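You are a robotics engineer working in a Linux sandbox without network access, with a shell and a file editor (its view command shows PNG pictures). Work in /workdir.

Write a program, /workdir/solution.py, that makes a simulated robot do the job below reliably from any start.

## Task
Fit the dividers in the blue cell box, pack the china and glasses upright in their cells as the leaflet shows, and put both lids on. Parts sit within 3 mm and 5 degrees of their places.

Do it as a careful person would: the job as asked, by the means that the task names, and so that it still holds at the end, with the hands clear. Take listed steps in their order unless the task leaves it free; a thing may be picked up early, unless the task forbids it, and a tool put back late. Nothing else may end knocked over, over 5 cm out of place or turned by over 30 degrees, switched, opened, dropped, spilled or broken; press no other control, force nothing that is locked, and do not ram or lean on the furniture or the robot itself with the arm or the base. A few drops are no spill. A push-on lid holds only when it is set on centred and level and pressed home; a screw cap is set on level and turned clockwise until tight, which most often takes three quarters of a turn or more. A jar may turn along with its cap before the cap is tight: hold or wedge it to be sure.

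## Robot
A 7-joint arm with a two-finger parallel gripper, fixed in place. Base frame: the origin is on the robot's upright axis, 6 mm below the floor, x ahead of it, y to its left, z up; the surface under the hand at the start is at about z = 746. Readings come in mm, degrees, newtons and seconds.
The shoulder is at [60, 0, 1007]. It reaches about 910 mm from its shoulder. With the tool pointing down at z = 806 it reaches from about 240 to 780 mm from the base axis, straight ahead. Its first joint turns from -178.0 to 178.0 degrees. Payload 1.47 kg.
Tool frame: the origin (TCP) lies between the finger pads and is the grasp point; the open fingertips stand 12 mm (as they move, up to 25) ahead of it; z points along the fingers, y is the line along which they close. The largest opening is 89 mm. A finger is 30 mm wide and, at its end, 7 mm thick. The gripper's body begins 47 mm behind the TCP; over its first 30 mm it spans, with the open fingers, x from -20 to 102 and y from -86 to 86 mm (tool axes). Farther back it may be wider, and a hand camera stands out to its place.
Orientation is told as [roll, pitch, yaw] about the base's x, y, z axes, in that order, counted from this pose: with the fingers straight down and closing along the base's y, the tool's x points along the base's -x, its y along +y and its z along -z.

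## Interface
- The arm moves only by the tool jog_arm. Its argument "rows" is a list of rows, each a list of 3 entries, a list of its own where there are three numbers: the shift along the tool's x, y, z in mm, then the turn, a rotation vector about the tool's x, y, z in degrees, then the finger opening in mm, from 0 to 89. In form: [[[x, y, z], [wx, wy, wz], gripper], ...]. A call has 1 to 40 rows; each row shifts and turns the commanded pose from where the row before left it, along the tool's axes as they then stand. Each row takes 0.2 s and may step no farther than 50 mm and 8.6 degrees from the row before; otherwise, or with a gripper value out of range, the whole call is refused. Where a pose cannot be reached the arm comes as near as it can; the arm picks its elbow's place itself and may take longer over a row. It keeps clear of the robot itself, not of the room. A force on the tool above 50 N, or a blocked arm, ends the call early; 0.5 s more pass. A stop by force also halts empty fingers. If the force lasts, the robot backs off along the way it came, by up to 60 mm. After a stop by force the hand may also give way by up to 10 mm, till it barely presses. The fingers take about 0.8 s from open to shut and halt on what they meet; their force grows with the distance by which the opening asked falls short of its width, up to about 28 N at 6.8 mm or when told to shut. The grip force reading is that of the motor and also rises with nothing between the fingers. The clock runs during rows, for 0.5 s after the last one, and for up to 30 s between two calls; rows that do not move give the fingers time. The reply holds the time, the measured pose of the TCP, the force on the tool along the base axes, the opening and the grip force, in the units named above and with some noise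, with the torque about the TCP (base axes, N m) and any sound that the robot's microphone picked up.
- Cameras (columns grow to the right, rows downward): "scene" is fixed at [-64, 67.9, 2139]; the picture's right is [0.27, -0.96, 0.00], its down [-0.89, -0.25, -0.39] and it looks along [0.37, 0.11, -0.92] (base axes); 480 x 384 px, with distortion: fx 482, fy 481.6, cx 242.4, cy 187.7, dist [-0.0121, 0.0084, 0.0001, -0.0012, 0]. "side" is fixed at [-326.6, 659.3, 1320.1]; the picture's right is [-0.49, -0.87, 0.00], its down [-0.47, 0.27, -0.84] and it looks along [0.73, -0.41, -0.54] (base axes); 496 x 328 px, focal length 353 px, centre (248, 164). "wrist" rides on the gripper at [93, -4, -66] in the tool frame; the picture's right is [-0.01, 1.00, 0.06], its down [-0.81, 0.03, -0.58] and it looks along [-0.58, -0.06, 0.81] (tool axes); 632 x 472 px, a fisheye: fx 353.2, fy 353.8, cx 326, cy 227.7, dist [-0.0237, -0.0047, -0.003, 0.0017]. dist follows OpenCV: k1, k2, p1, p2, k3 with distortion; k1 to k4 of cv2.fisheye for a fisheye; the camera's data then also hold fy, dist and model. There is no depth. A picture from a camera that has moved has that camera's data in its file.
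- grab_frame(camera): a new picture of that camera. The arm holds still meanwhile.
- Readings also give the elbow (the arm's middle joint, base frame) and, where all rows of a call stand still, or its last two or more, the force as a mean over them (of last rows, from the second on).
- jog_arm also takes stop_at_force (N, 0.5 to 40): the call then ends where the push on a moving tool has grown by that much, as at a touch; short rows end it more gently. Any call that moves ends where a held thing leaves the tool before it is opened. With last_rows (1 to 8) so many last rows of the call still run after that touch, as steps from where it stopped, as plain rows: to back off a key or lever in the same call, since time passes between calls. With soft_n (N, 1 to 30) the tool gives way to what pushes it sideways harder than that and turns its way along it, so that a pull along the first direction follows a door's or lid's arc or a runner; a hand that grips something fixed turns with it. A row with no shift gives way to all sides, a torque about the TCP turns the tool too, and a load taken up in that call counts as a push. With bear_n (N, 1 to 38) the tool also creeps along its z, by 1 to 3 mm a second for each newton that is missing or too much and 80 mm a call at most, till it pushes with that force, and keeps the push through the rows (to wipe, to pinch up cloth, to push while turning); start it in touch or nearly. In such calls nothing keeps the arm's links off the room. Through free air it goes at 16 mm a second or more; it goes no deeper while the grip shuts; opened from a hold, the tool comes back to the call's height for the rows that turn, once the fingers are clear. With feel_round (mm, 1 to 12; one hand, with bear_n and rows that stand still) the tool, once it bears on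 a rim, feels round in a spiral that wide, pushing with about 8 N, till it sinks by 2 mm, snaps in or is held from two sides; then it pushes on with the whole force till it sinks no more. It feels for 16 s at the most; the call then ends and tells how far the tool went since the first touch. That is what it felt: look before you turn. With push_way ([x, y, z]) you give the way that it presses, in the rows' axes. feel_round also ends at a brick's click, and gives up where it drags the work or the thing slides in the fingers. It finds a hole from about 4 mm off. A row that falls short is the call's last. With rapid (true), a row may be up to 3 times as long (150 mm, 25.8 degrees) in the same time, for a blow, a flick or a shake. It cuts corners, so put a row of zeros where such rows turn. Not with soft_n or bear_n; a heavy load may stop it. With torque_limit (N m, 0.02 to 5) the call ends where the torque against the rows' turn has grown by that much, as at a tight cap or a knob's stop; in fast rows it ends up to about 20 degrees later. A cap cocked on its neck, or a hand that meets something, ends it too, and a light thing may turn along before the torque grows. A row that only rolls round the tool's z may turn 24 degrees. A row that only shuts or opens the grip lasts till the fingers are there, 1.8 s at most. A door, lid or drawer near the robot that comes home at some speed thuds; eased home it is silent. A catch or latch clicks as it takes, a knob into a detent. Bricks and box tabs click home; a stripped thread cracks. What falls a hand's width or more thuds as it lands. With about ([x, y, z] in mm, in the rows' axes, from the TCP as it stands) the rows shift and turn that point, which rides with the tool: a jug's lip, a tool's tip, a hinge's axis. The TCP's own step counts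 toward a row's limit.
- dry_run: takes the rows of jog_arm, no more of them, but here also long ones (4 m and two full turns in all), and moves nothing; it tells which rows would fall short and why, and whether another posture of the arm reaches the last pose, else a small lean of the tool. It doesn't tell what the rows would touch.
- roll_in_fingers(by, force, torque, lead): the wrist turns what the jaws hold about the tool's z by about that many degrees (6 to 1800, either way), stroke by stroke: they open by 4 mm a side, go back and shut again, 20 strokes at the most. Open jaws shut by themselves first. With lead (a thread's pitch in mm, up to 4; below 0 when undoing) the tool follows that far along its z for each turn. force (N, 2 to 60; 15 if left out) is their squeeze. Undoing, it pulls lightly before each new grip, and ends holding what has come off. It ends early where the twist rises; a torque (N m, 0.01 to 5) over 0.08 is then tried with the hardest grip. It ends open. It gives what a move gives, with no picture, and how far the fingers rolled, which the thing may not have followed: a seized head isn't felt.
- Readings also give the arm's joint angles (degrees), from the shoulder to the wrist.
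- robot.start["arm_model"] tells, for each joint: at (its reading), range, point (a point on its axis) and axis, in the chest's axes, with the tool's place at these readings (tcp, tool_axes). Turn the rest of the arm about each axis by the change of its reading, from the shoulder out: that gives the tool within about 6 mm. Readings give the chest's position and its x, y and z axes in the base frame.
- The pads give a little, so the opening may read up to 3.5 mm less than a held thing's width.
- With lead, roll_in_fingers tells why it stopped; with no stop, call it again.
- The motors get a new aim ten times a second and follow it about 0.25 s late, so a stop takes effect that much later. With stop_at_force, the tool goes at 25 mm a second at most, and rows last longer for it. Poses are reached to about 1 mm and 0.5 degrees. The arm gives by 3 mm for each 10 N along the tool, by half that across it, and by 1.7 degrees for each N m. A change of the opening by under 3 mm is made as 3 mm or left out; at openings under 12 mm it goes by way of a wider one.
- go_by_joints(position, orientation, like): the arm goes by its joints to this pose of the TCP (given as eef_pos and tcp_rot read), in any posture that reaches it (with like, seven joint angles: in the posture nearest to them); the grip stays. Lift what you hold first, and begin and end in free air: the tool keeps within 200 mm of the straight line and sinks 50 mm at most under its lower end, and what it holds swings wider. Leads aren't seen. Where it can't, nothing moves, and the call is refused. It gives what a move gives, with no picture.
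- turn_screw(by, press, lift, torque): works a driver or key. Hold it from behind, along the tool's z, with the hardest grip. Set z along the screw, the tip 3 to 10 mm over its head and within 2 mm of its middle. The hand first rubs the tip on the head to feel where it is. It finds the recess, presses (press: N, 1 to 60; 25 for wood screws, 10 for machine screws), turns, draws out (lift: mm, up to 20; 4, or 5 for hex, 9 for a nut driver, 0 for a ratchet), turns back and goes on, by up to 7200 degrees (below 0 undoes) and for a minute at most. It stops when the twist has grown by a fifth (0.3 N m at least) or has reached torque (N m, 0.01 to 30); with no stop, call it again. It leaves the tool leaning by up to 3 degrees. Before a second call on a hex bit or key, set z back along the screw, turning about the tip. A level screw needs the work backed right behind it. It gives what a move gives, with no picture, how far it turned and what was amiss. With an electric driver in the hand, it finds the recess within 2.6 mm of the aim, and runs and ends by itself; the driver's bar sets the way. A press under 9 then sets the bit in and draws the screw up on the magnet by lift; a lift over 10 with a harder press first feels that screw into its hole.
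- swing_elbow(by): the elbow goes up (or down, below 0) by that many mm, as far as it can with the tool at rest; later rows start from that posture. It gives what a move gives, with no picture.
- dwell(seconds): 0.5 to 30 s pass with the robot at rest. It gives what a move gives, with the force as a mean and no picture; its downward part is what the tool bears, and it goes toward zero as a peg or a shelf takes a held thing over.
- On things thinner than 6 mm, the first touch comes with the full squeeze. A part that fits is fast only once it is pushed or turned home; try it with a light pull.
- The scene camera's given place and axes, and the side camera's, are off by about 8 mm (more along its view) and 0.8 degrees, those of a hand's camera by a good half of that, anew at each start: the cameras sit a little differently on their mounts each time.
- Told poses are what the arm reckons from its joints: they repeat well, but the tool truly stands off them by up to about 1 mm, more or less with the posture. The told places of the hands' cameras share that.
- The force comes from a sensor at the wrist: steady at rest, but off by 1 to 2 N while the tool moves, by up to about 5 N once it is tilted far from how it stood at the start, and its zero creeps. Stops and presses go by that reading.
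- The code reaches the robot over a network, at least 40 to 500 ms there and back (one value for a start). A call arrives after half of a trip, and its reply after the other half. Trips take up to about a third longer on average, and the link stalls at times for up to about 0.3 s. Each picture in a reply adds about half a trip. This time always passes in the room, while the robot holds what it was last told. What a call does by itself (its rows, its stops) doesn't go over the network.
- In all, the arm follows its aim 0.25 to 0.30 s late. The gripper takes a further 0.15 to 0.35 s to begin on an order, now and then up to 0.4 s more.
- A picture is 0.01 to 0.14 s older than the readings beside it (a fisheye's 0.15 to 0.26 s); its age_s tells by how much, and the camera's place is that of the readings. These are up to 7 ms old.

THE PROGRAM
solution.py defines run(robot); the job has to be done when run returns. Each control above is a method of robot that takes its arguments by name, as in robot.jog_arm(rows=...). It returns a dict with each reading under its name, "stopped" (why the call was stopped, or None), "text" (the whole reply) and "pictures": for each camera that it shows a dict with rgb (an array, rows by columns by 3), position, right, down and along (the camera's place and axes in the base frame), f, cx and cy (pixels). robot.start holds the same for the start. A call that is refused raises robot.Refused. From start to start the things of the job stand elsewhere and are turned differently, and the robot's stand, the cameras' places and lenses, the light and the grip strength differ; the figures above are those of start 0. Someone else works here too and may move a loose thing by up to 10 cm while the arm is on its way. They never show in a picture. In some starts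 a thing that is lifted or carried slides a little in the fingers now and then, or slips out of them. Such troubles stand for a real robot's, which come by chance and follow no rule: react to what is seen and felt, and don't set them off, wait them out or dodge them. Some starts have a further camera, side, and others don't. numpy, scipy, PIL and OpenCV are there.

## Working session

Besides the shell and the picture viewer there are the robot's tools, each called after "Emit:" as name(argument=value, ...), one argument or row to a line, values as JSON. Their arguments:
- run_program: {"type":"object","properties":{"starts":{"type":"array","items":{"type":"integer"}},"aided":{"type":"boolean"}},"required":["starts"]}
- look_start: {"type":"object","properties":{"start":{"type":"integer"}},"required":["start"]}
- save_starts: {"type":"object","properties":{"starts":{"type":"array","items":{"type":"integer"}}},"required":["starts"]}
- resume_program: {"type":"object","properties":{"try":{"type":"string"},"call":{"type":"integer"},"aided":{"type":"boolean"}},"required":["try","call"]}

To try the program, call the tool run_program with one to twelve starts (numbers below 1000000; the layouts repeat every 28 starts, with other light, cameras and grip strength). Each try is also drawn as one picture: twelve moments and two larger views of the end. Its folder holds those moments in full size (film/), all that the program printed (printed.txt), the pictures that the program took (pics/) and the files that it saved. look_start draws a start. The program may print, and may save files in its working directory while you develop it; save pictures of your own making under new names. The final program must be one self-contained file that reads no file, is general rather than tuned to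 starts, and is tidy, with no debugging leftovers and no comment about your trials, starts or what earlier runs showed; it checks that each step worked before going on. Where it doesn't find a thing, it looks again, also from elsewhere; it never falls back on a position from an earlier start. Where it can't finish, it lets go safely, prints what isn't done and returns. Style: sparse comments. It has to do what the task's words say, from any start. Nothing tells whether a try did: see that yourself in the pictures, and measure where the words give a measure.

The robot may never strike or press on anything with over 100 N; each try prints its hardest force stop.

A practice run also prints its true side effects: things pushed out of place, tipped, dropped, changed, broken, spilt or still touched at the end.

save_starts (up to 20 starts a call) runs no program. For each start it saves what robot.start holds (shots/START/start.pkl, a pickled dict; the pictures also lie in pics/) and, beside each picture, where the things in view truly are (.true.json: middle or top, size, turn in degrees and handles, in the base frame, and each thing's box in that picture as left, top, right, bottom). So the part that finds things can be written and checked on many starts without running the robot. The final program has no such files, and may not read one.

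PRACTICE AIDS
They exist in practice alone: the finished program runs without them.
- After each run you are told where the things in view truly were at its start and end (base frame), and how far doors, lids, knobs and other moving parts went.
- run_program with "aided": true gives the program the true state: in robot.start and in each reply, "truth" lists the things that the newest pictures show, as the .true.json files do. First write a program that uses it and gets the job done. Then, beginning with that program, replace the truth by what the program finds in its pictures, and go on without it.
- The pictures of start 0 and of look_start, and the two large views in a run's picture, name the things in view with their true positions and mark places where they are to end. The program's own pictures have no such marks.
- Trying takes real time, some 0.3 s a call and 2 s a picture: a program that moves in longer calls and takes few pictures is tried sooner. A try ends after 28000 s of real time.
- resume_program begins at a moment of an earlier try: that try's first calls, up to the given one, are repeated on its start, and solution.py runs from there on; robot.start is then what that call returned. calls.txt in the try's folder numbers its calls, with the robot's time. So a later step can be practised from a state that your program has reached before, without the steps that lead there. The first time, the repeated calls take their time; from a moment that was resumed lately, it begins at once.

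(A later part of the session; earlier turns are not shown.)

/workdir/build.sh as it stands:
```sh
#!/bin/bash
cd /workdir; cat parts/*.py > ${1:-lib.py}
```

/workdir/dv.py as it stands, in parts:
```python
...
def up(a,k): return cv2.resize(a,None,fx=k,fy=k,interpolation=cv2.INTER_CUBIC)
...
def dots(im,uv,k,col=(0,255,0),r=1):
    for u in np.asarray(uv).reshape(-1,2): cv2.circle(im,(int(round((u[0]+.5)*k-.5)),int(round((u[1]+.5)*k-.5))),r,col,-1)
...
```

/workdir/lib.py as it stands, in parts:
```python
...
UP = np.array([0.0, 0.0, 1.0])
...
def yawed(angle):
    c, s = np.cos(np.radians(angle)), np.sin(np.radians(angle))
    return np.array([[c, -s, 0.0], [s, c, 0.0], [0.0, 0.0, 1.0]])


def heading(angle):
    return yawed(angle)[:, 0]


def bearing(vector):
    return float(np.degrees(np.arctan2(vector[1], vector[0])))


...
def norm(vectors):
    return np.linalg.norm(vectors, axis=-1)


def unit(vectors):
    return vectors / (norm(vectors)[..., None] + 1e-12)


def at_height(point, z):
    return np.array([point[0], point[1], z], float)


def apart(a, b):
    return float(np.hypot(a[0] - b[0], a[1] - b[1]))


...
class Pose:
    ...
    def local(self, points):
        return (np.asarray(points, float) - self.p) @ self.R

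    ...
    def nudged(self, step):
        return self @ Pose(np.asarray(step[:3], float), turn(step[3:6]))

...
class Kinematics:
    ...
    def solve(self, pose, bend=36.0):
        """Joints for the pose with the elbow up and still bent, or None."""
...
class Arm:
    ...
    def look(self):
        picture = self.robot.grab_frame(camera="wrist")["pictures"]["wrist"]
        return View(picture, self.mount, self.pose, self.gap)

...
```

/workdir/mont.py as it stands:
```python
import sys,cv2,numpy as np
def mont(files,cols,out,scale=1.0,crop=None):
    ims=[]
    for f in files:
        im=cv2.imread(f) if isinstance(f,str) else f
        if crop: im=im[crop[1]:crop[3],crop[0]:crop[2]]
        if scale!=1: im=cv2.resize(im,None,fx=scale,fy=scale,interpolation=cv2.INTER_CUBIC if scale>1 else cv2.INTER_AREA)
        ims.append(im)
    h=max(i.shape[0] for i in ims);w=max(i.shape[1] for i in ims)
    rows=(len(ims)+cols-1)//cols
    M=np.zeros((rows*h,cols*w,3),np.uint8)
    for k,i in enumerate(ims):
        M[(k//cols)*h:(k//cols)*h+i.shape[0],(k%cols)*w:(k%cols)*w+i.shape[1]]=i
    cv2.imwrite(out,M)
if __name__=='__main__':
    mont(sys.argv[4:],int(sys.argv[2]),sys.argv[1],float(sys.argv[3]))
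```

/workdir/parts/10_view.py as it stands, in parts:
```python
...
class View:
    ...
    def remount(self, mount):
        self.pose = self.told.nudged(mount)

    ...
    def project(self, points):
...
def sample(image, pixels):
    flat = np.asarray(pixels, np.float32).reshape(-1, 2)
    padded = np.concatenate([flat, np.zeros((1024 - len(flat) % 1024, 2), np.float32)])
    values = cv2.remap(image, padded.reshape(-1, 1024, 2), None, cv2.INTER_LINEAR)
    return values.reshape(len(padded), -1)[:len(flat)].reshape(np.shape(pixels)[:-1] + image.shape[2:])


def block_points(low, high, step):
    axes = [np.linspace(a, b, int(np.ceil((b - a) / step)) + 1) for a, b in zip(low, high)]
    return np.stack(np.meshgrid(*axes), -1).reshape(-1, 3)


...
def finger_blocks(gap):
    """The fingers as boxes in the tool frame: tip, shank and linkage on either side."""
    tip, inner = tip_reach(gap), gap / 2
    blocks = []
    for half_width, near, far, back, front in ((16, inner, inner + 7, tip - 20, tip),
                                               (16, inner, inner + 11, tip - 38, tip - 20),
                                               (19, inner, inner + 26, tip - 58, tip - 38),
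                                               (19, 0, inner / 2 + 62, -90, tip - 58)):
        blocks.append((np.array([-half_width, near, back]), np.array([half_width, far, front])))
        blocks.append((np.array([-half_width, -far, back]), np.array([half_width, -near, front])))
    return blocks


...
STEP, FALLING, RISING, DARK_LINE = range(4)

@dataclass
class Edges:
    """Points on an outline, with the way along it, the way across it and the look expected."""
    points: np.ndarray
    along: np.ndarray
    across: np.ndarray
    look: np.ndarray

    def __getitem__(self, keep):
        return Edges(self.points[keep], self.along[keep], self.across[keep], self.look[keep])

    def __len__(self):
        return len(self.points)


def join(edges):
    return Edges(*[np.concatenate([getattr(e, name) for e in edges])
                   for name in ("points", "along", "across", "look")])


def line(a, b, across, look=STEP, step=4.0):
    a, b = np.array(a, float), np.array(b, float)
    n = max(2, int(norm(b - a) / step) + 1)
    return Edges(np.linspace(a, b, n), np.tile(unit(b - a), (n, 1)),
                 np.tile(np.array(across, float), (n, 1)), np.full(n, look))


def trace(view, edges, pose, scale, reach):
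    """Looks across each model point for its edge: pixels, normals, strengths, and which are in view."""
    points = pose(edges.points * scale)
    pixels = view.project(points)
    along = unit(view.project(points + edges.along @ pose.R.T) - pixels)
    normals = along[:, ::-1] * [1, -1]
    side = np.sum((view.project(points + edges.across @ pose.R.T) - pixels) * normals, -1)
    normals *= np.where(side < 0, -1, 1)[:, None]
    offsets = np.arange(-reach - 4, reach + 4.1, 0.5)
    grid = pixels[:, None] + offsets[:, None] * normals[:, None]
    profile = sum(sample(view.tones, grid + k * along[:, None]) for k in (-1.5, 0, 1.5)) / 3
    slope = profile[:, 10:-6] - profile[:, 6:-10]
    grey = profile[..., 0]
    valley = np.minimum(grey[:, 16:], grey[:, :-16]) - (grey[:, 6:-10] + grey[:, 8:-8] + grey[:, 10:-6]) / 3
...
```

View /workdir/v/m1.png

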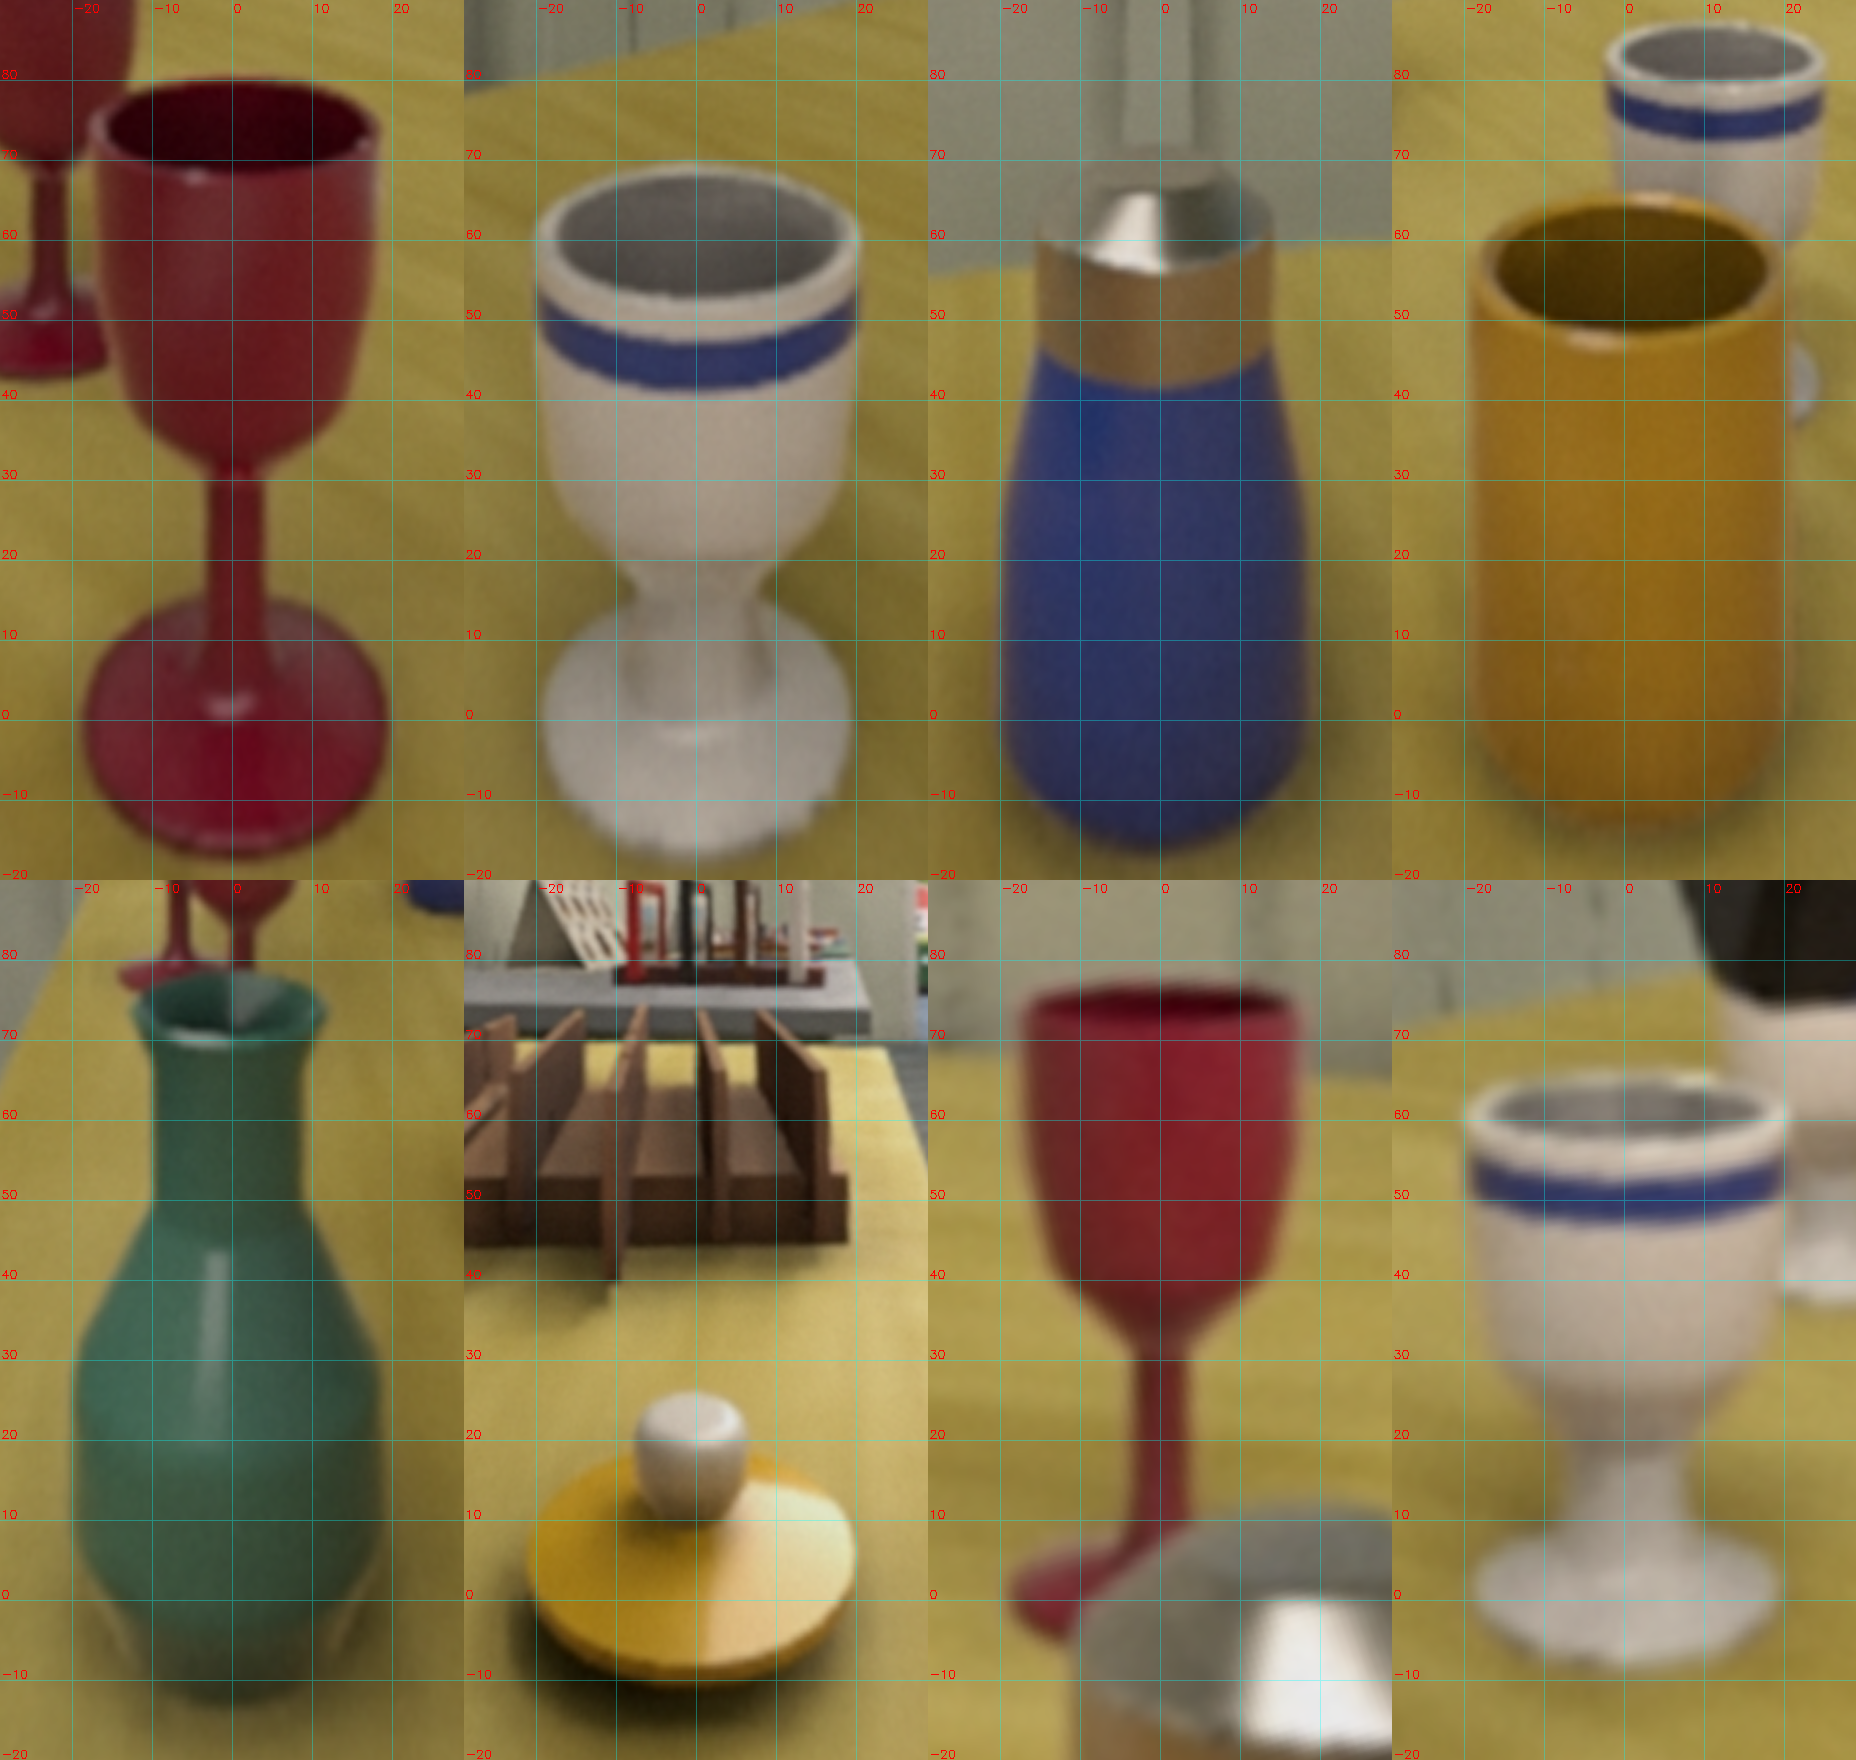

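View /workdir/v/m2.png

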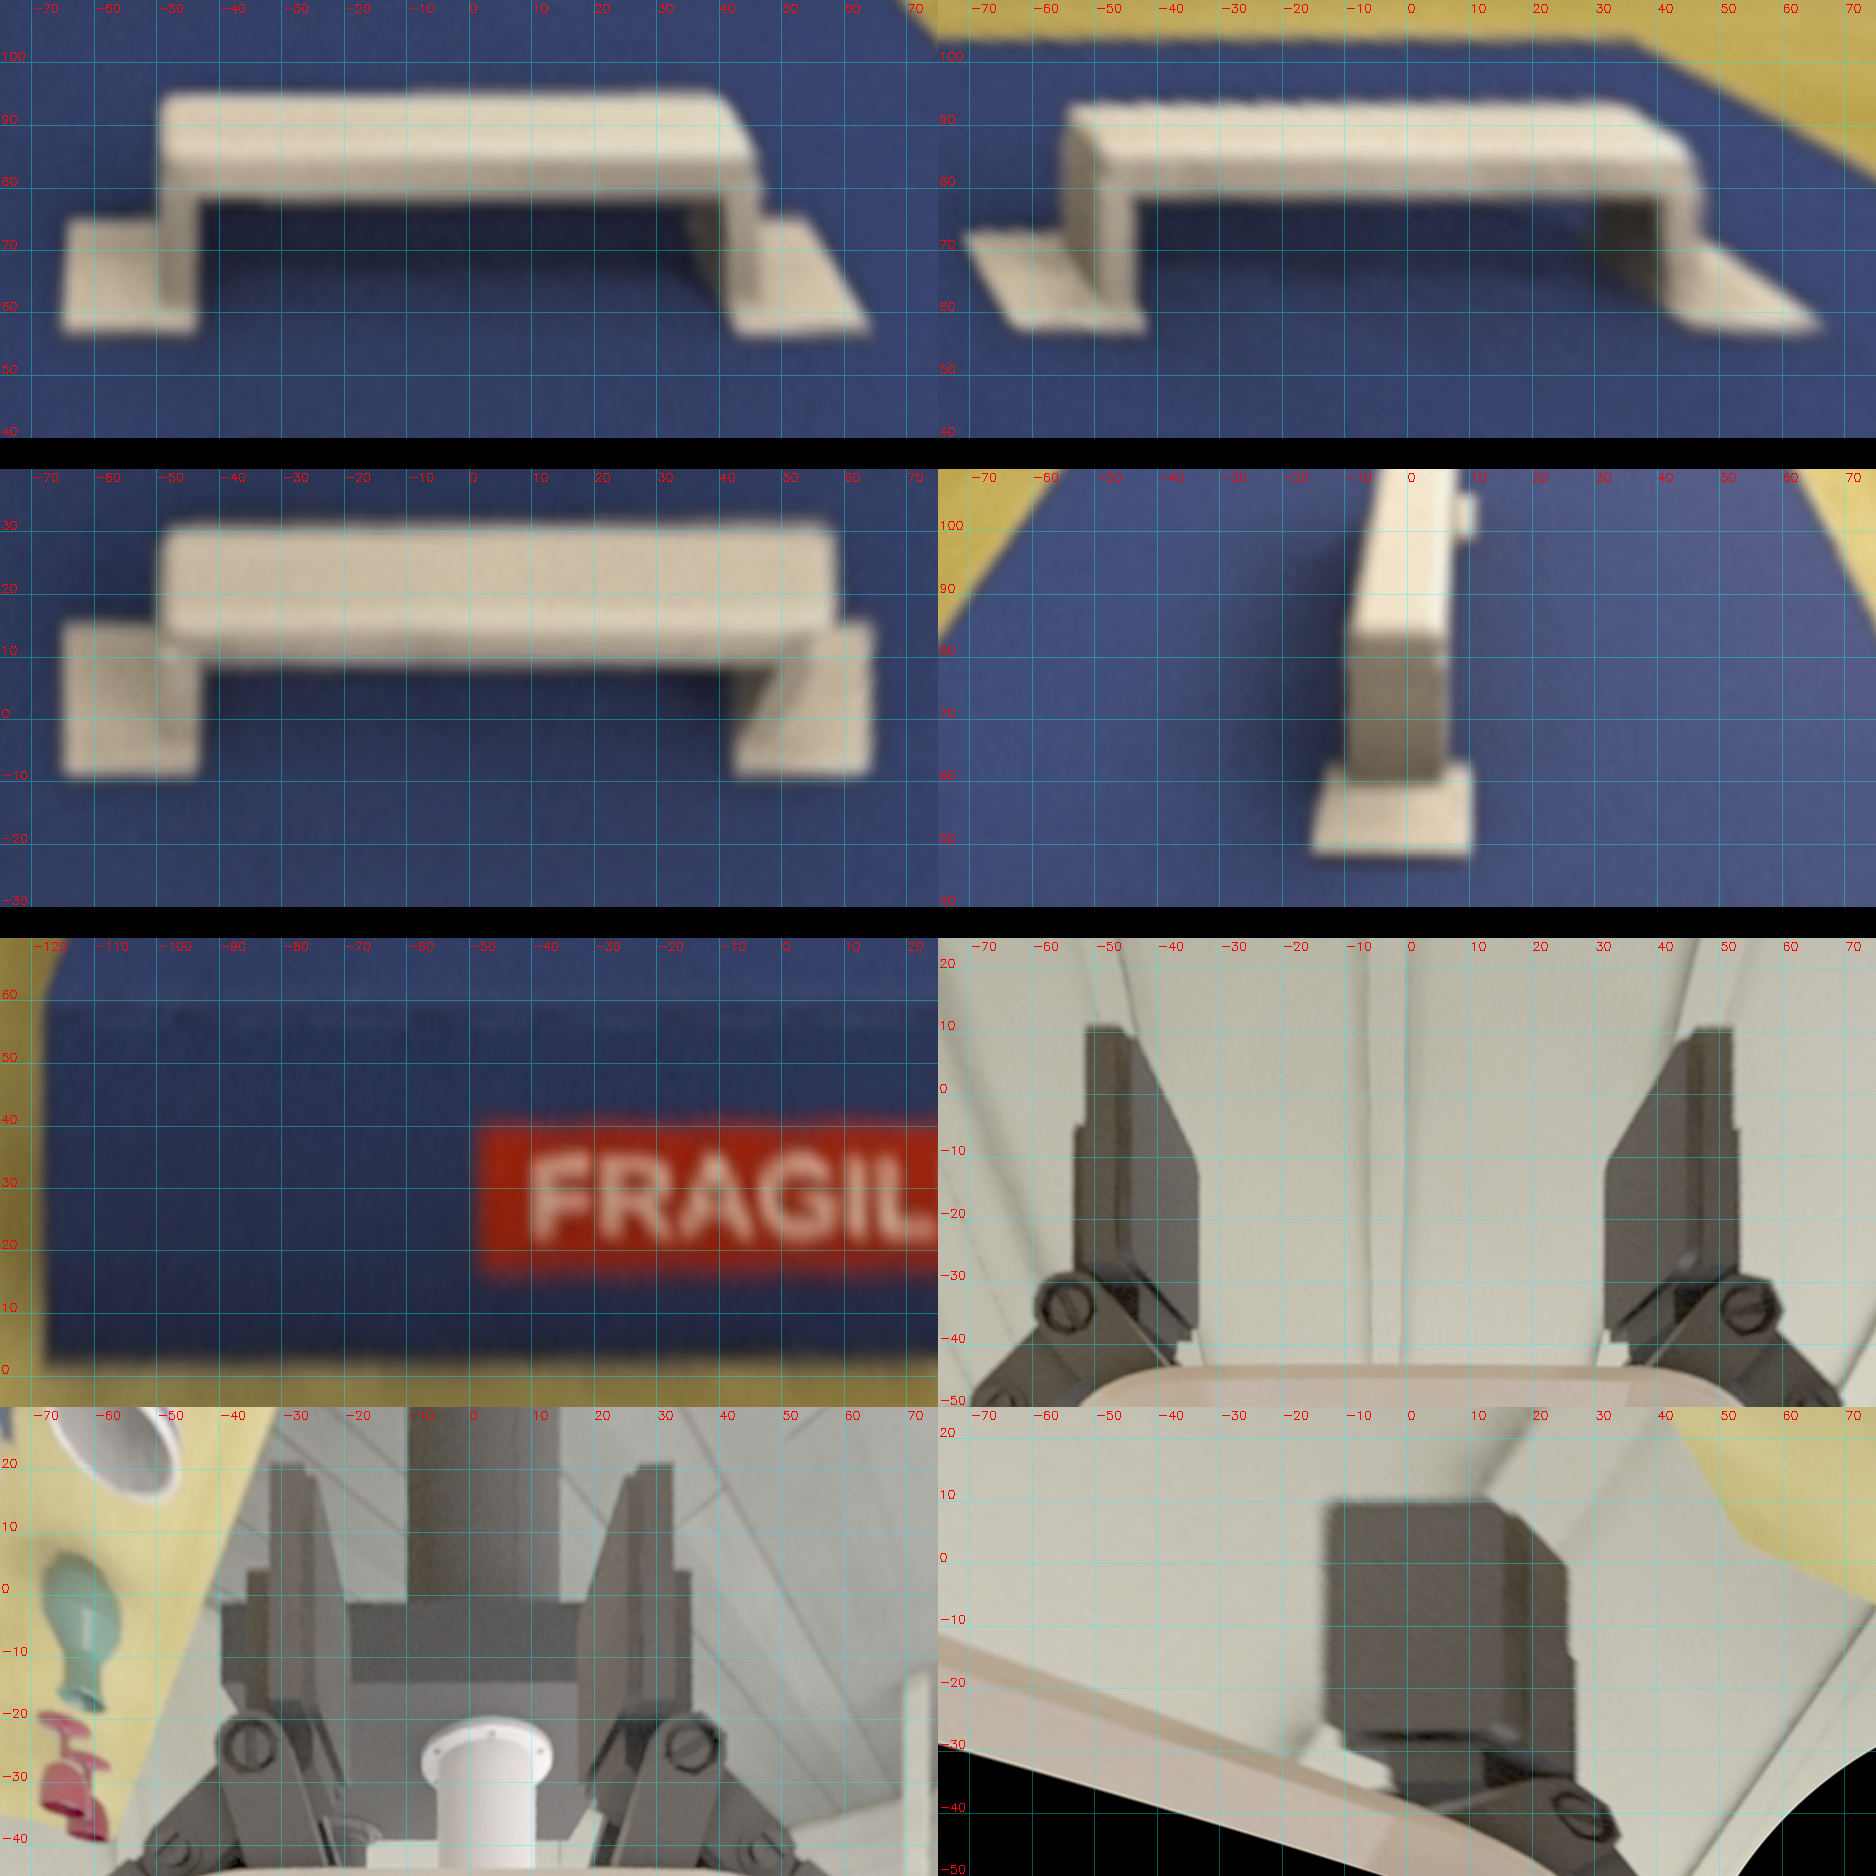

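```bash
cd /workdir; python3 - <<'E'
s=open('parts/10_view.py').read()
a=s.index("    for half_width, near"); b=s.index("        blocks.append((np.array([-half_width, near")
s=s[:a]+'''    for half_width, near, far, back, front in ((15, inner, inner + 7.2, tip - 17, tip),
                                               (15, inner, inner + 10, tip - 40, tip - 17),
                                               (19, inner, inner + 20, tip - 54, tip - 40),
                                               (19, inner, inner * 0.7 + 55, -90, tip - 54)):
'''+s[b:]
s+='''@dataclass
class Fit:
    pose: Pose
    scale: float
    mount: np.ndarray
    quality: float
    seen: float


def fit(views, shape, pose, scale, give, reaches=(8, 5, 3, 2, 2), stretch=0.0, mount=None):
    """Moves a shape onto its edges in the views.

    give holds how far each of the pose's six parts may go, in the shape's own axes. With stretch the
    scale is fitted too, and with mount the camera's seat. quality is the share of the outline found.
    """
    sigma = np.r_[give, stretch, np.zeros(6) if mount is None else [5, 5, 5, 0.5, 0.5, 0.5]]
    free = np.flatnonzero(sigma)
    state = np.r_[np.zeros(7), np.zeros(6) if mount is None else mount]

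    def placed(state):
        if mount is not None:
            for view in views:
                view.remount(state[7:])
        return pose.nudged(state), scale + state[6]

    def misses(state):
        at, size = placed(state)
        return np.concatenate([np.sum((view.project(at(edges.points * size)) - pixels) * normals, -1)
                               for view, edges, (pixels, normals, _, _) in zip(views, outlines, traces)])

    for reach in reaches:
        at, size = placed(state)
        outlines = [shape.edges(at.local(view.pose.p) / size) for view in views]
        traces = [trace(view, edges, at, size, reach) for view, edges in zip(views, outlines)]
        strength = np.concatenate([t[2] for t in traces])
        miss = misses(state)
        slopes = np.array([(misses(state + 1e-3 * sigma * np.eye(13)[k]) - miss) * 1e3 for k in free]).T
        step = np.zeros(len(free))
        for width in np.array([0.6, 0.45, 0.35, 0.3, 0.25]) * reach:
            weighted = slopes.T * (strength / (1 + ((miss + slopes @ step) / width) ** 2) ** 2)
            step = -np.linalg.solve(weighted @ slopes + 2 * np.eye(len(free)),
                                    weighted @ miss + 2 * state[free] / sigma[free])
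        state[free] += step * sigma[free]
    visible = np.concatenate([t[3] for t in traces])
    found = np.sum(strength * np.exp(-0.5 * misses(state) ** 2))
    return Fit(*placed(state), state[7:], float(found / max(visible.sum(), 20)), float(visible.mean()))


'''
open('parts/10_view.py','w').write(s)
E
cat > parts/20_shapes.py <<'E'
# ---------------------------------------------------------------- the kit, in mm at scale 1

PITCH = 54.0
SIDES = (-1, 1)


def rim_sides(half, z, margin):
    """The four sides of a level rectangle: ends and outward way of each."""
    for axis in (0, 1):
        for sign in SIDES:
            out, along = sign * np.eye(3)[axis], np.eye(3)[1 - axis] * (half[1 - axis] - margin)
            middle = out * half[axis] + UP * z
            yield middle - along, middle + along, out


class Box:
    """x runs along the labelled front, y to the back."""
    outer, inner, base = (113.45, 86.45), (105.85, 78.9), (116.7, 89.7)
    height, shoulder, floor = 46.5, 26.0, 4.0

    def __init__(self, open_grooves=True):
        self.open_grooves = open_grooves

    def edges(self, eye):
        parts = []
        for a, b, out in rim_sides(self.outer, self.height, 4):
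            lean = (eye - a) @ out / (eye[2] - a[2])
            if lean < -0.22:
                parts.append(line(a, b, out))
            elif lean < -0.02:
                parts.append(line(a, b, out, FALLING))
            elif lean > 0.15:
                parts.append(line(at_height(a, self.shoulder), at_height(b, self.shoulder), out, FALLING))
        for a, b, out in rim_sides(self.inner, self.height - 1, 4):
            lean = (eye - a) @ out / (eye[2] - a[2])
            if lean < 0.4:
                parts.append(line(a, b, out, RISING))
            if lean < -0.25 and self.open_grooves:
                along = unit(b - a)
                for place in (-0.5, 0.5) if out[0] else (-1, 0, 1):
                    top = (a + b) / 2 + along * place * PITCH
                    parts.append(line(top - 8 * UP, top - 34 * UP, along, DARK_LINE))
        return join(parts)

    def hull(self):
        return block_points((-self.base[0], -self.base[1], self.height - 1), (*self.base, self.height), 6)


class Lid:
    """x runs along the handle."""
    half, height = (116.7, 89.7), 58.0
    bar, bar_bottom, bar_top = (48.0, 8.0), 76.0, 84.0
    foot = (65.0, 12.0)

    def edges(self, eye):
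        parts = []
        for a, b, out in rim_sides(self.half, self.height, 4):
            z = 0 if (eye - a) @ out > 0 else self.height
            parts.append(line(at_height(a, z), at_height(b, z), out))
        for a, b, out in rim_sides(self.bar, self.bar_top, 8):
            if out[1]:
                z = self.bar_bottom + 1 if (eye - a) @ out > 0 else self.bar_top - 1
                parts.append(line(at_height(a, z), at_height(b, z), out, FALLING))
        for a, b, out in rim_sides(self.foot, self.height + 0.7, 2):
            if out[0] and (a - eye) @ out < 0.4 * (eye[2] - a[2]):
                parts.append(line(a, b, out, FALLING, 1.5))
                for sign in SIDES:
                    corner = (a + b) / 2 + [0, sign * self.foot[1], 0]
                    parts.append(line(corner - 2 * out, corner - 12 * out, [0, sign, 0], FALLING, 2))
        return join(parts)

    def hull(self):
        top = block_points((-self.half[0], -self.half[1], self.height - 1), (*self.half, self.height), 8)
        return np.r_[top, block_points((-self.bar[0], -self.bar[1], self.bar_bottom), (*self.bar, self.bar_top), 8)]


class Turned:
    """A piece turned about z, from its profile of (radius, height) and the rings that show on it."""

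    def __init__(self, profile, mouth=None, rings=()):
        self.profile = np.array(profile, float)
        self.mouth, self.rings = mouth, rings
        self.height, self.widest = self.profile[-1, 1], self.profile[:, 0].max()

    def radius(self, z):
        return np.interp(z, self.profile[:, 1], self.profile[:, 0], left=-1, right=-1)

    def _pierces(self, points, eye, distances):
        path = points[:, None] + unit(eye - points)[:, None] * distances[:, None]
        return (norm(path[..., :2]) < self.radius(path[..., 2]) - 0.1).any(1)

    @staticmethod
    def _circle(radius, z):
        angles = np.linspace(0, 2 * np.pi, int(radius * 3) + 8, endpoint=False)
        out = np.c_[np.cos(angles), np.sin(angles), 0 * angles]
        return Edges(out * radius + UP * z, np.cross(UP, out), out, np.full(len(out), STEP))

    def edges(self, eye):
        parts = [self._circle(r, z) for r, z in self.profile[:-1]]
        distance, facing = np.hypot(eye[0], eye[1]) + 1e-6, bearing(eye)
        for (r0, z0), (r1, z1) in zip(self.profile, self.profile[1:]):
            cosine = (r0 + (r1 - r0) / (z1 - z0) * (eye[2] - z0)) / distance
            if abs(cosine) < 1 and z1 - z0 > 2.5:
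                for sign in SIDES:
                    out = heading(facing + sign * np.degrees(np.arccos(cosine)))
                    parts.append(line(out * r0 + UP * z0, out * r1 + UP * z1, out, step=2.5)[1:])
        steps = np.r_[0.7, 1.5, 3, 5, np.arange(8, 80, 4)]
        outline = join(parts)
        outline = outline[~self._pierces(outline.points, eye, np.r_[steps, -steps])]
        rings = [self._circle(self.radius(z), z) for z in (*self.rings, self.height)]
        if self.mouth and eye[2] > self.height:
            rings.append(self._circle(self.mouth, self.height))
            rings[-1].look[:] = RISING
        rings = join(rings)
        return join([outline, rings[~self._pierces(rings.points, eye, steps)]])

    def hull(self):
        return np.concatenate([self._circle(self.radius(z), z).points[::2]
                               for z in np.linspace(0, self.height, int(self.height / 6) + 2)])


GLASS = Turned([(19.3, 0), (19.3, 1.5), (6, 4), (3.6, 7), (3.6, 31), (7, 35), (13, 41), (16.5, 54), (17.6, 74)], 16)
EGG_CUP = Turned([(19.3, 0), (19.3, 1.5), (9, 5), (7.5, 8), (7.5, 17), (11, 22), (16, 29), (19, 42), (20.2, 60.5)],
                 17.8, (49, 55))
SHAKER = Turned([(19, 0), (20, 3), (19, 26), (14.6, 47), (14.8, 61.5), (8, 69.5)], None, (47, 61.5))
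VASE = Turned([(14, 0), (19.7, 13), (19, 29), (9.5, 49), (9.3, 67), (12, 74.5)], 9)
POT = Turned([(18, 0), (20, 3), (20, 56.5)], 17.5)
POT_LID = Turned([(16.5, 0), (16.5, 3.9), (20.3, 4), (20.3, 6), (4.5, 10), (4.5, 12), (7, 18), (7, 21), (5.5, 22.8)])
LID = Lid()


E
cat > parts/30_find.py <<'E'
# ---------------------------------------------------------------- finding things

class Plan:
    """A level grid onto which pictures are laid."""

    def __init__(self, centre, half, cell, yaw=0.0):
        self.cell, self.frame = cell, Pose(np.array(centre, float), yawed(yaw))
        self.half = np.ceil(np.broadcast_to(half, 2) / cell)
        x, y = np.meshgrid(*[np.arange(-n, n + 1) * cell for n in self.half])
        self.points = self.frame(np.dstack([x, y, 0 * x]))

    def cells(self, points):
        return self.frame.local(points)[..., :2] / self.cell + self.half

    def place(self, cells):
        flat = (np.asarray(cells, float) - self.half) * self.cell
        return self.frame(np.concatenate([flat, 0 * flat[..., :1]], -1))

    def lay(self, view, image, lift=0.0):
        pixels = view.project(self.points + UP * lift)
        return sample(image, pixels), cv2.erode((sample(view.clear, pixels) > 0.99).astype(np.uint8), None) > 0


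def edge_field(tones, blur, level=0.03):
    """Edges as complex numbers: size up to 1, angle twice that of the edge's normal."""
    tones = cv2.GaussianBlur(tones, (0, 0), blur)
    light = cv2.GaussianBlur(tones[..., 0], (0, 0), 3) + 25
    slope = cv2.Sobel(tones, cv2.CV_32F, 1, 0) + 1j * cv2.Sobel(tones, cv2.CV_32F, 0, 1)
    field = np.sum(slope ** 2, -1) / (8 * light) ** 2
    return field / (np.abs(field) + level ** 2)


def peaks(score, spacing, count):
    rows, columns = np.nonzero((score == ndimage.maximum_filter(score, spacing)) & (score > 0))
    order = np.argsort(-score[rows, columns])[:count]
    return list(zip(rows[order], columns[order]))


def warmth(rgb):
    return np.log((rgb[..., 0] + 10) / (rgb[..., 2] + 10))


def otsu(values):
    level, _ = cv2.threshold(np.clip(values * 128 + 64, 0, 255).astype(np.uint8), 0, 1, cv2.THRESH_OTSU)
    return (level - 64) / 128


def mosaic(plan, views, lift=0.0):
    """Each place as the steepest views of it show it."""
    total, weights = 0.0, 1e-9
    for view in views:
        colour, clear = plan.lay(view, view.rgb, lift)
        weight = clear * unit(view.pose.p - plan.points)[..., 2] ** 12
        total, weights = total + colour * weight[..., None], weights + weight
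    return (total / weights[..., None]).astype(np.float32), weights > 1e-3


def rectangles(plan, views, half, lift, allowed):
    """Likely poses and scales of a level rectangle that stands lift over the plan, best first."""
    total, weights = 0.0, 0.1
    for view in views:
        tones, clear = plan.lay(view, view.tones, lift)
        weight = ndimage.binary_erosion(clear, iterations=2) * unit(view.pose.p - plan.points)[..., 2] ** 6
        total, weights = total + edge_field(tones, 0.6, 0.05) * weight, weights + weight
    field = ndimage.gaussian_filter(total / weights, 1.2)
    best = np.zeros(field.shape)
    chosen = np.zeros(field.shape + (2,))
    n = int(1.15 * np.hypot(*half) / plan.cell) + 1
    for yaw in range(0, 180, 4):
        across = (field * np.exp(-2j * np.radians(yaw))).real.astype(np.float32)
        for scale in (0.96, 1.04, 1.12):
            score = []
            for a, b, out in rim_sides(half, 0, 6):
                kernel = np.zeros((2 * n + 1, 2 * n + 1), np.float32)
                ends = (np.array([a, b]) @ yawed(yaw).T * scale / plan.cell + n)[:, :2].round().astype(int)
                cv2.line(kernel, *ends.tolist(), 1.0)
                score.append(cv2.filter2D(across, -1, kernel / kernel.sum()) * (1 if out[0] else -1))
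            score = np.mean(score, 0) + np.min(score, 0)
            chosen[score > best] = yaw, scale
            best = np.maximum(best, score)
    return [(Pose(plan.points[at], plan.frame.R @ yawed(chosen[at][0])), chosen[at][1])
            for at in peaks(best * allowed, 9, 4)]


E
./build.sh; cat > t4.py <<'E'
from dv import *
ims=[]
for r in sys.argv[1:]:
    t=time.time()
    V=[view(f) for f in sorted(glob.glob(r+'/s[0-9].pkl'))]
    az=bearing(V[len(V)//2].pose.p-[60,0,0])
    plan=Plan(np.array([60,0,740])+heading(az)*620,(520,850),4,az)
    M,ok=mosaic(plan,V); w=warmth(M); wood=(w>otsu(np.maximum(w[ok],np.percentile(w[ok],15))))&ok
    C=rectangles(plan,V,(110,83),48,ok&(w>np.percentile(w[ok],10)))
    t1=time.time()-t
    im=up(np.ascontiguousarray(M[...,::-1]).astype(np.uint8),1.8)
    cs,_=cv2.findContours(wood.astype(np.uint8),cv2.RETR_LIST,cv2.CHAIN_APPROX_NONE)
    for c in cs: dots(im,c,1.8,(255,0,0),0)
    for pose,s in C:
        near=sorted(V,key=lambda v:apart(v.pose.p,pose.p))[:3]
        f=fit(near,Box(),pose,s,[20,20,15,0,0,5],(10,8,6,4,3,2),0.06)
        print(r,pose.p,round(pose.yaw),s,'->',f.pose.p,round(f.pose.yaw,1),round(f.scale,3),round(f.quality,2),round(f.seen,2))
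        dots(im,plan.cells(f.pose(Box().edges(UP*400).points*f.scale)),1.8,(0,255,0),0)
    print(t1,time.time()-t)
    ims.append(im)
mont(ims,4,'v/m1.png')
E
python3 t4.py runs/006_start5*
```

```text
runs/006_start56 [479.96 259.04 740.  ] 159 1.04 -> [479.26 258.72 742.7 ] 156.3 1.002 0.74 0.79
runs/006_start56 [792.37  57.88 740.  ] 147 1.12 -> [798.52  58.65 727.35] 148.5 1.109 0.21 0.71
runs/006_start56 [723.85 501.94 740.  ] -149 1.12 -> [737.4  506.6  722.96] -149.8 1.108 0.22 0.63
runs/006_start56 [676.59 -11.44 740.  ] 147 0.96 -> [673.01  -8.09 749.63] 150.5 0.969 0.2 0.87
2.599595069885254 2.7664830684661865
runs/006_start57 [434.05 338.66 740.  ] 151 1.04 -> [431.8  333.24 729.68] 150.5 1.013 0.83 0.85
runs/006_start57 [719.77 265.46 740.  ] 155 1.12 -> [718.18 256.28 738.83] 150.4 1.081 0.21 0.7
runs/006_start57 [651.24 181.6  740.  ] 135 1.12 -> [652.73 183.03 738.89] 136.2 1.115 0.13 0.83
runs/006_start57 [680.12 278.58 740.  ] 147 1.04 -> [677.41 276.98 745.44] 147.5 1.047 0.22 0.67
2.5994629859924316 2.777689218521118
runs/006_start58 [527.14 340.97 740.  ] 149 1.04 -> [530.03 336.92 727.8 ] 149.0 1.043 0.87 0.86
runs/006_start58 [776.52 176.59 740.  ] 137 1.12 -> [774.64 177.65 745.39] 141.3 1.106 0.27 0.73
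runs/006_start58 [544.01 591.61 740.  ] 141 1.12 -> [547.27 594.52 737.96] 141.0 1.117 0.2 0.74
runs/006_start58 [587.16 665.44 740.  ] 153 1.12 -> [598.1  672.09 732.44] 154.7 1.082 0.22 0.7
2.607346534729004 2.778111457824707
runs/006_start59 [571.13 225.2  740.  ] 167 1.04 -> [573.58 223.54 744.75] 166.3 0.989 0.77 0.84
runs/006_start59 [774.02 -23.42 740.  ] 111 1.04 -> [772.8  -25.47 744.79] 113.2 1.052 0.16 0.7
runs/006_start59 [732.61 455.06 740.  ] 139 1.12 -> [740.97 459.16 737.74] 138.8 1.098 0.32 0.75
runs/006_start59 [731.97 176.52 740.  ] 51 0.96 -> [739.71 177.12 720.28] 48.7 1.01 0.18 0.84
2.565443992614746 2.732720136642456
```

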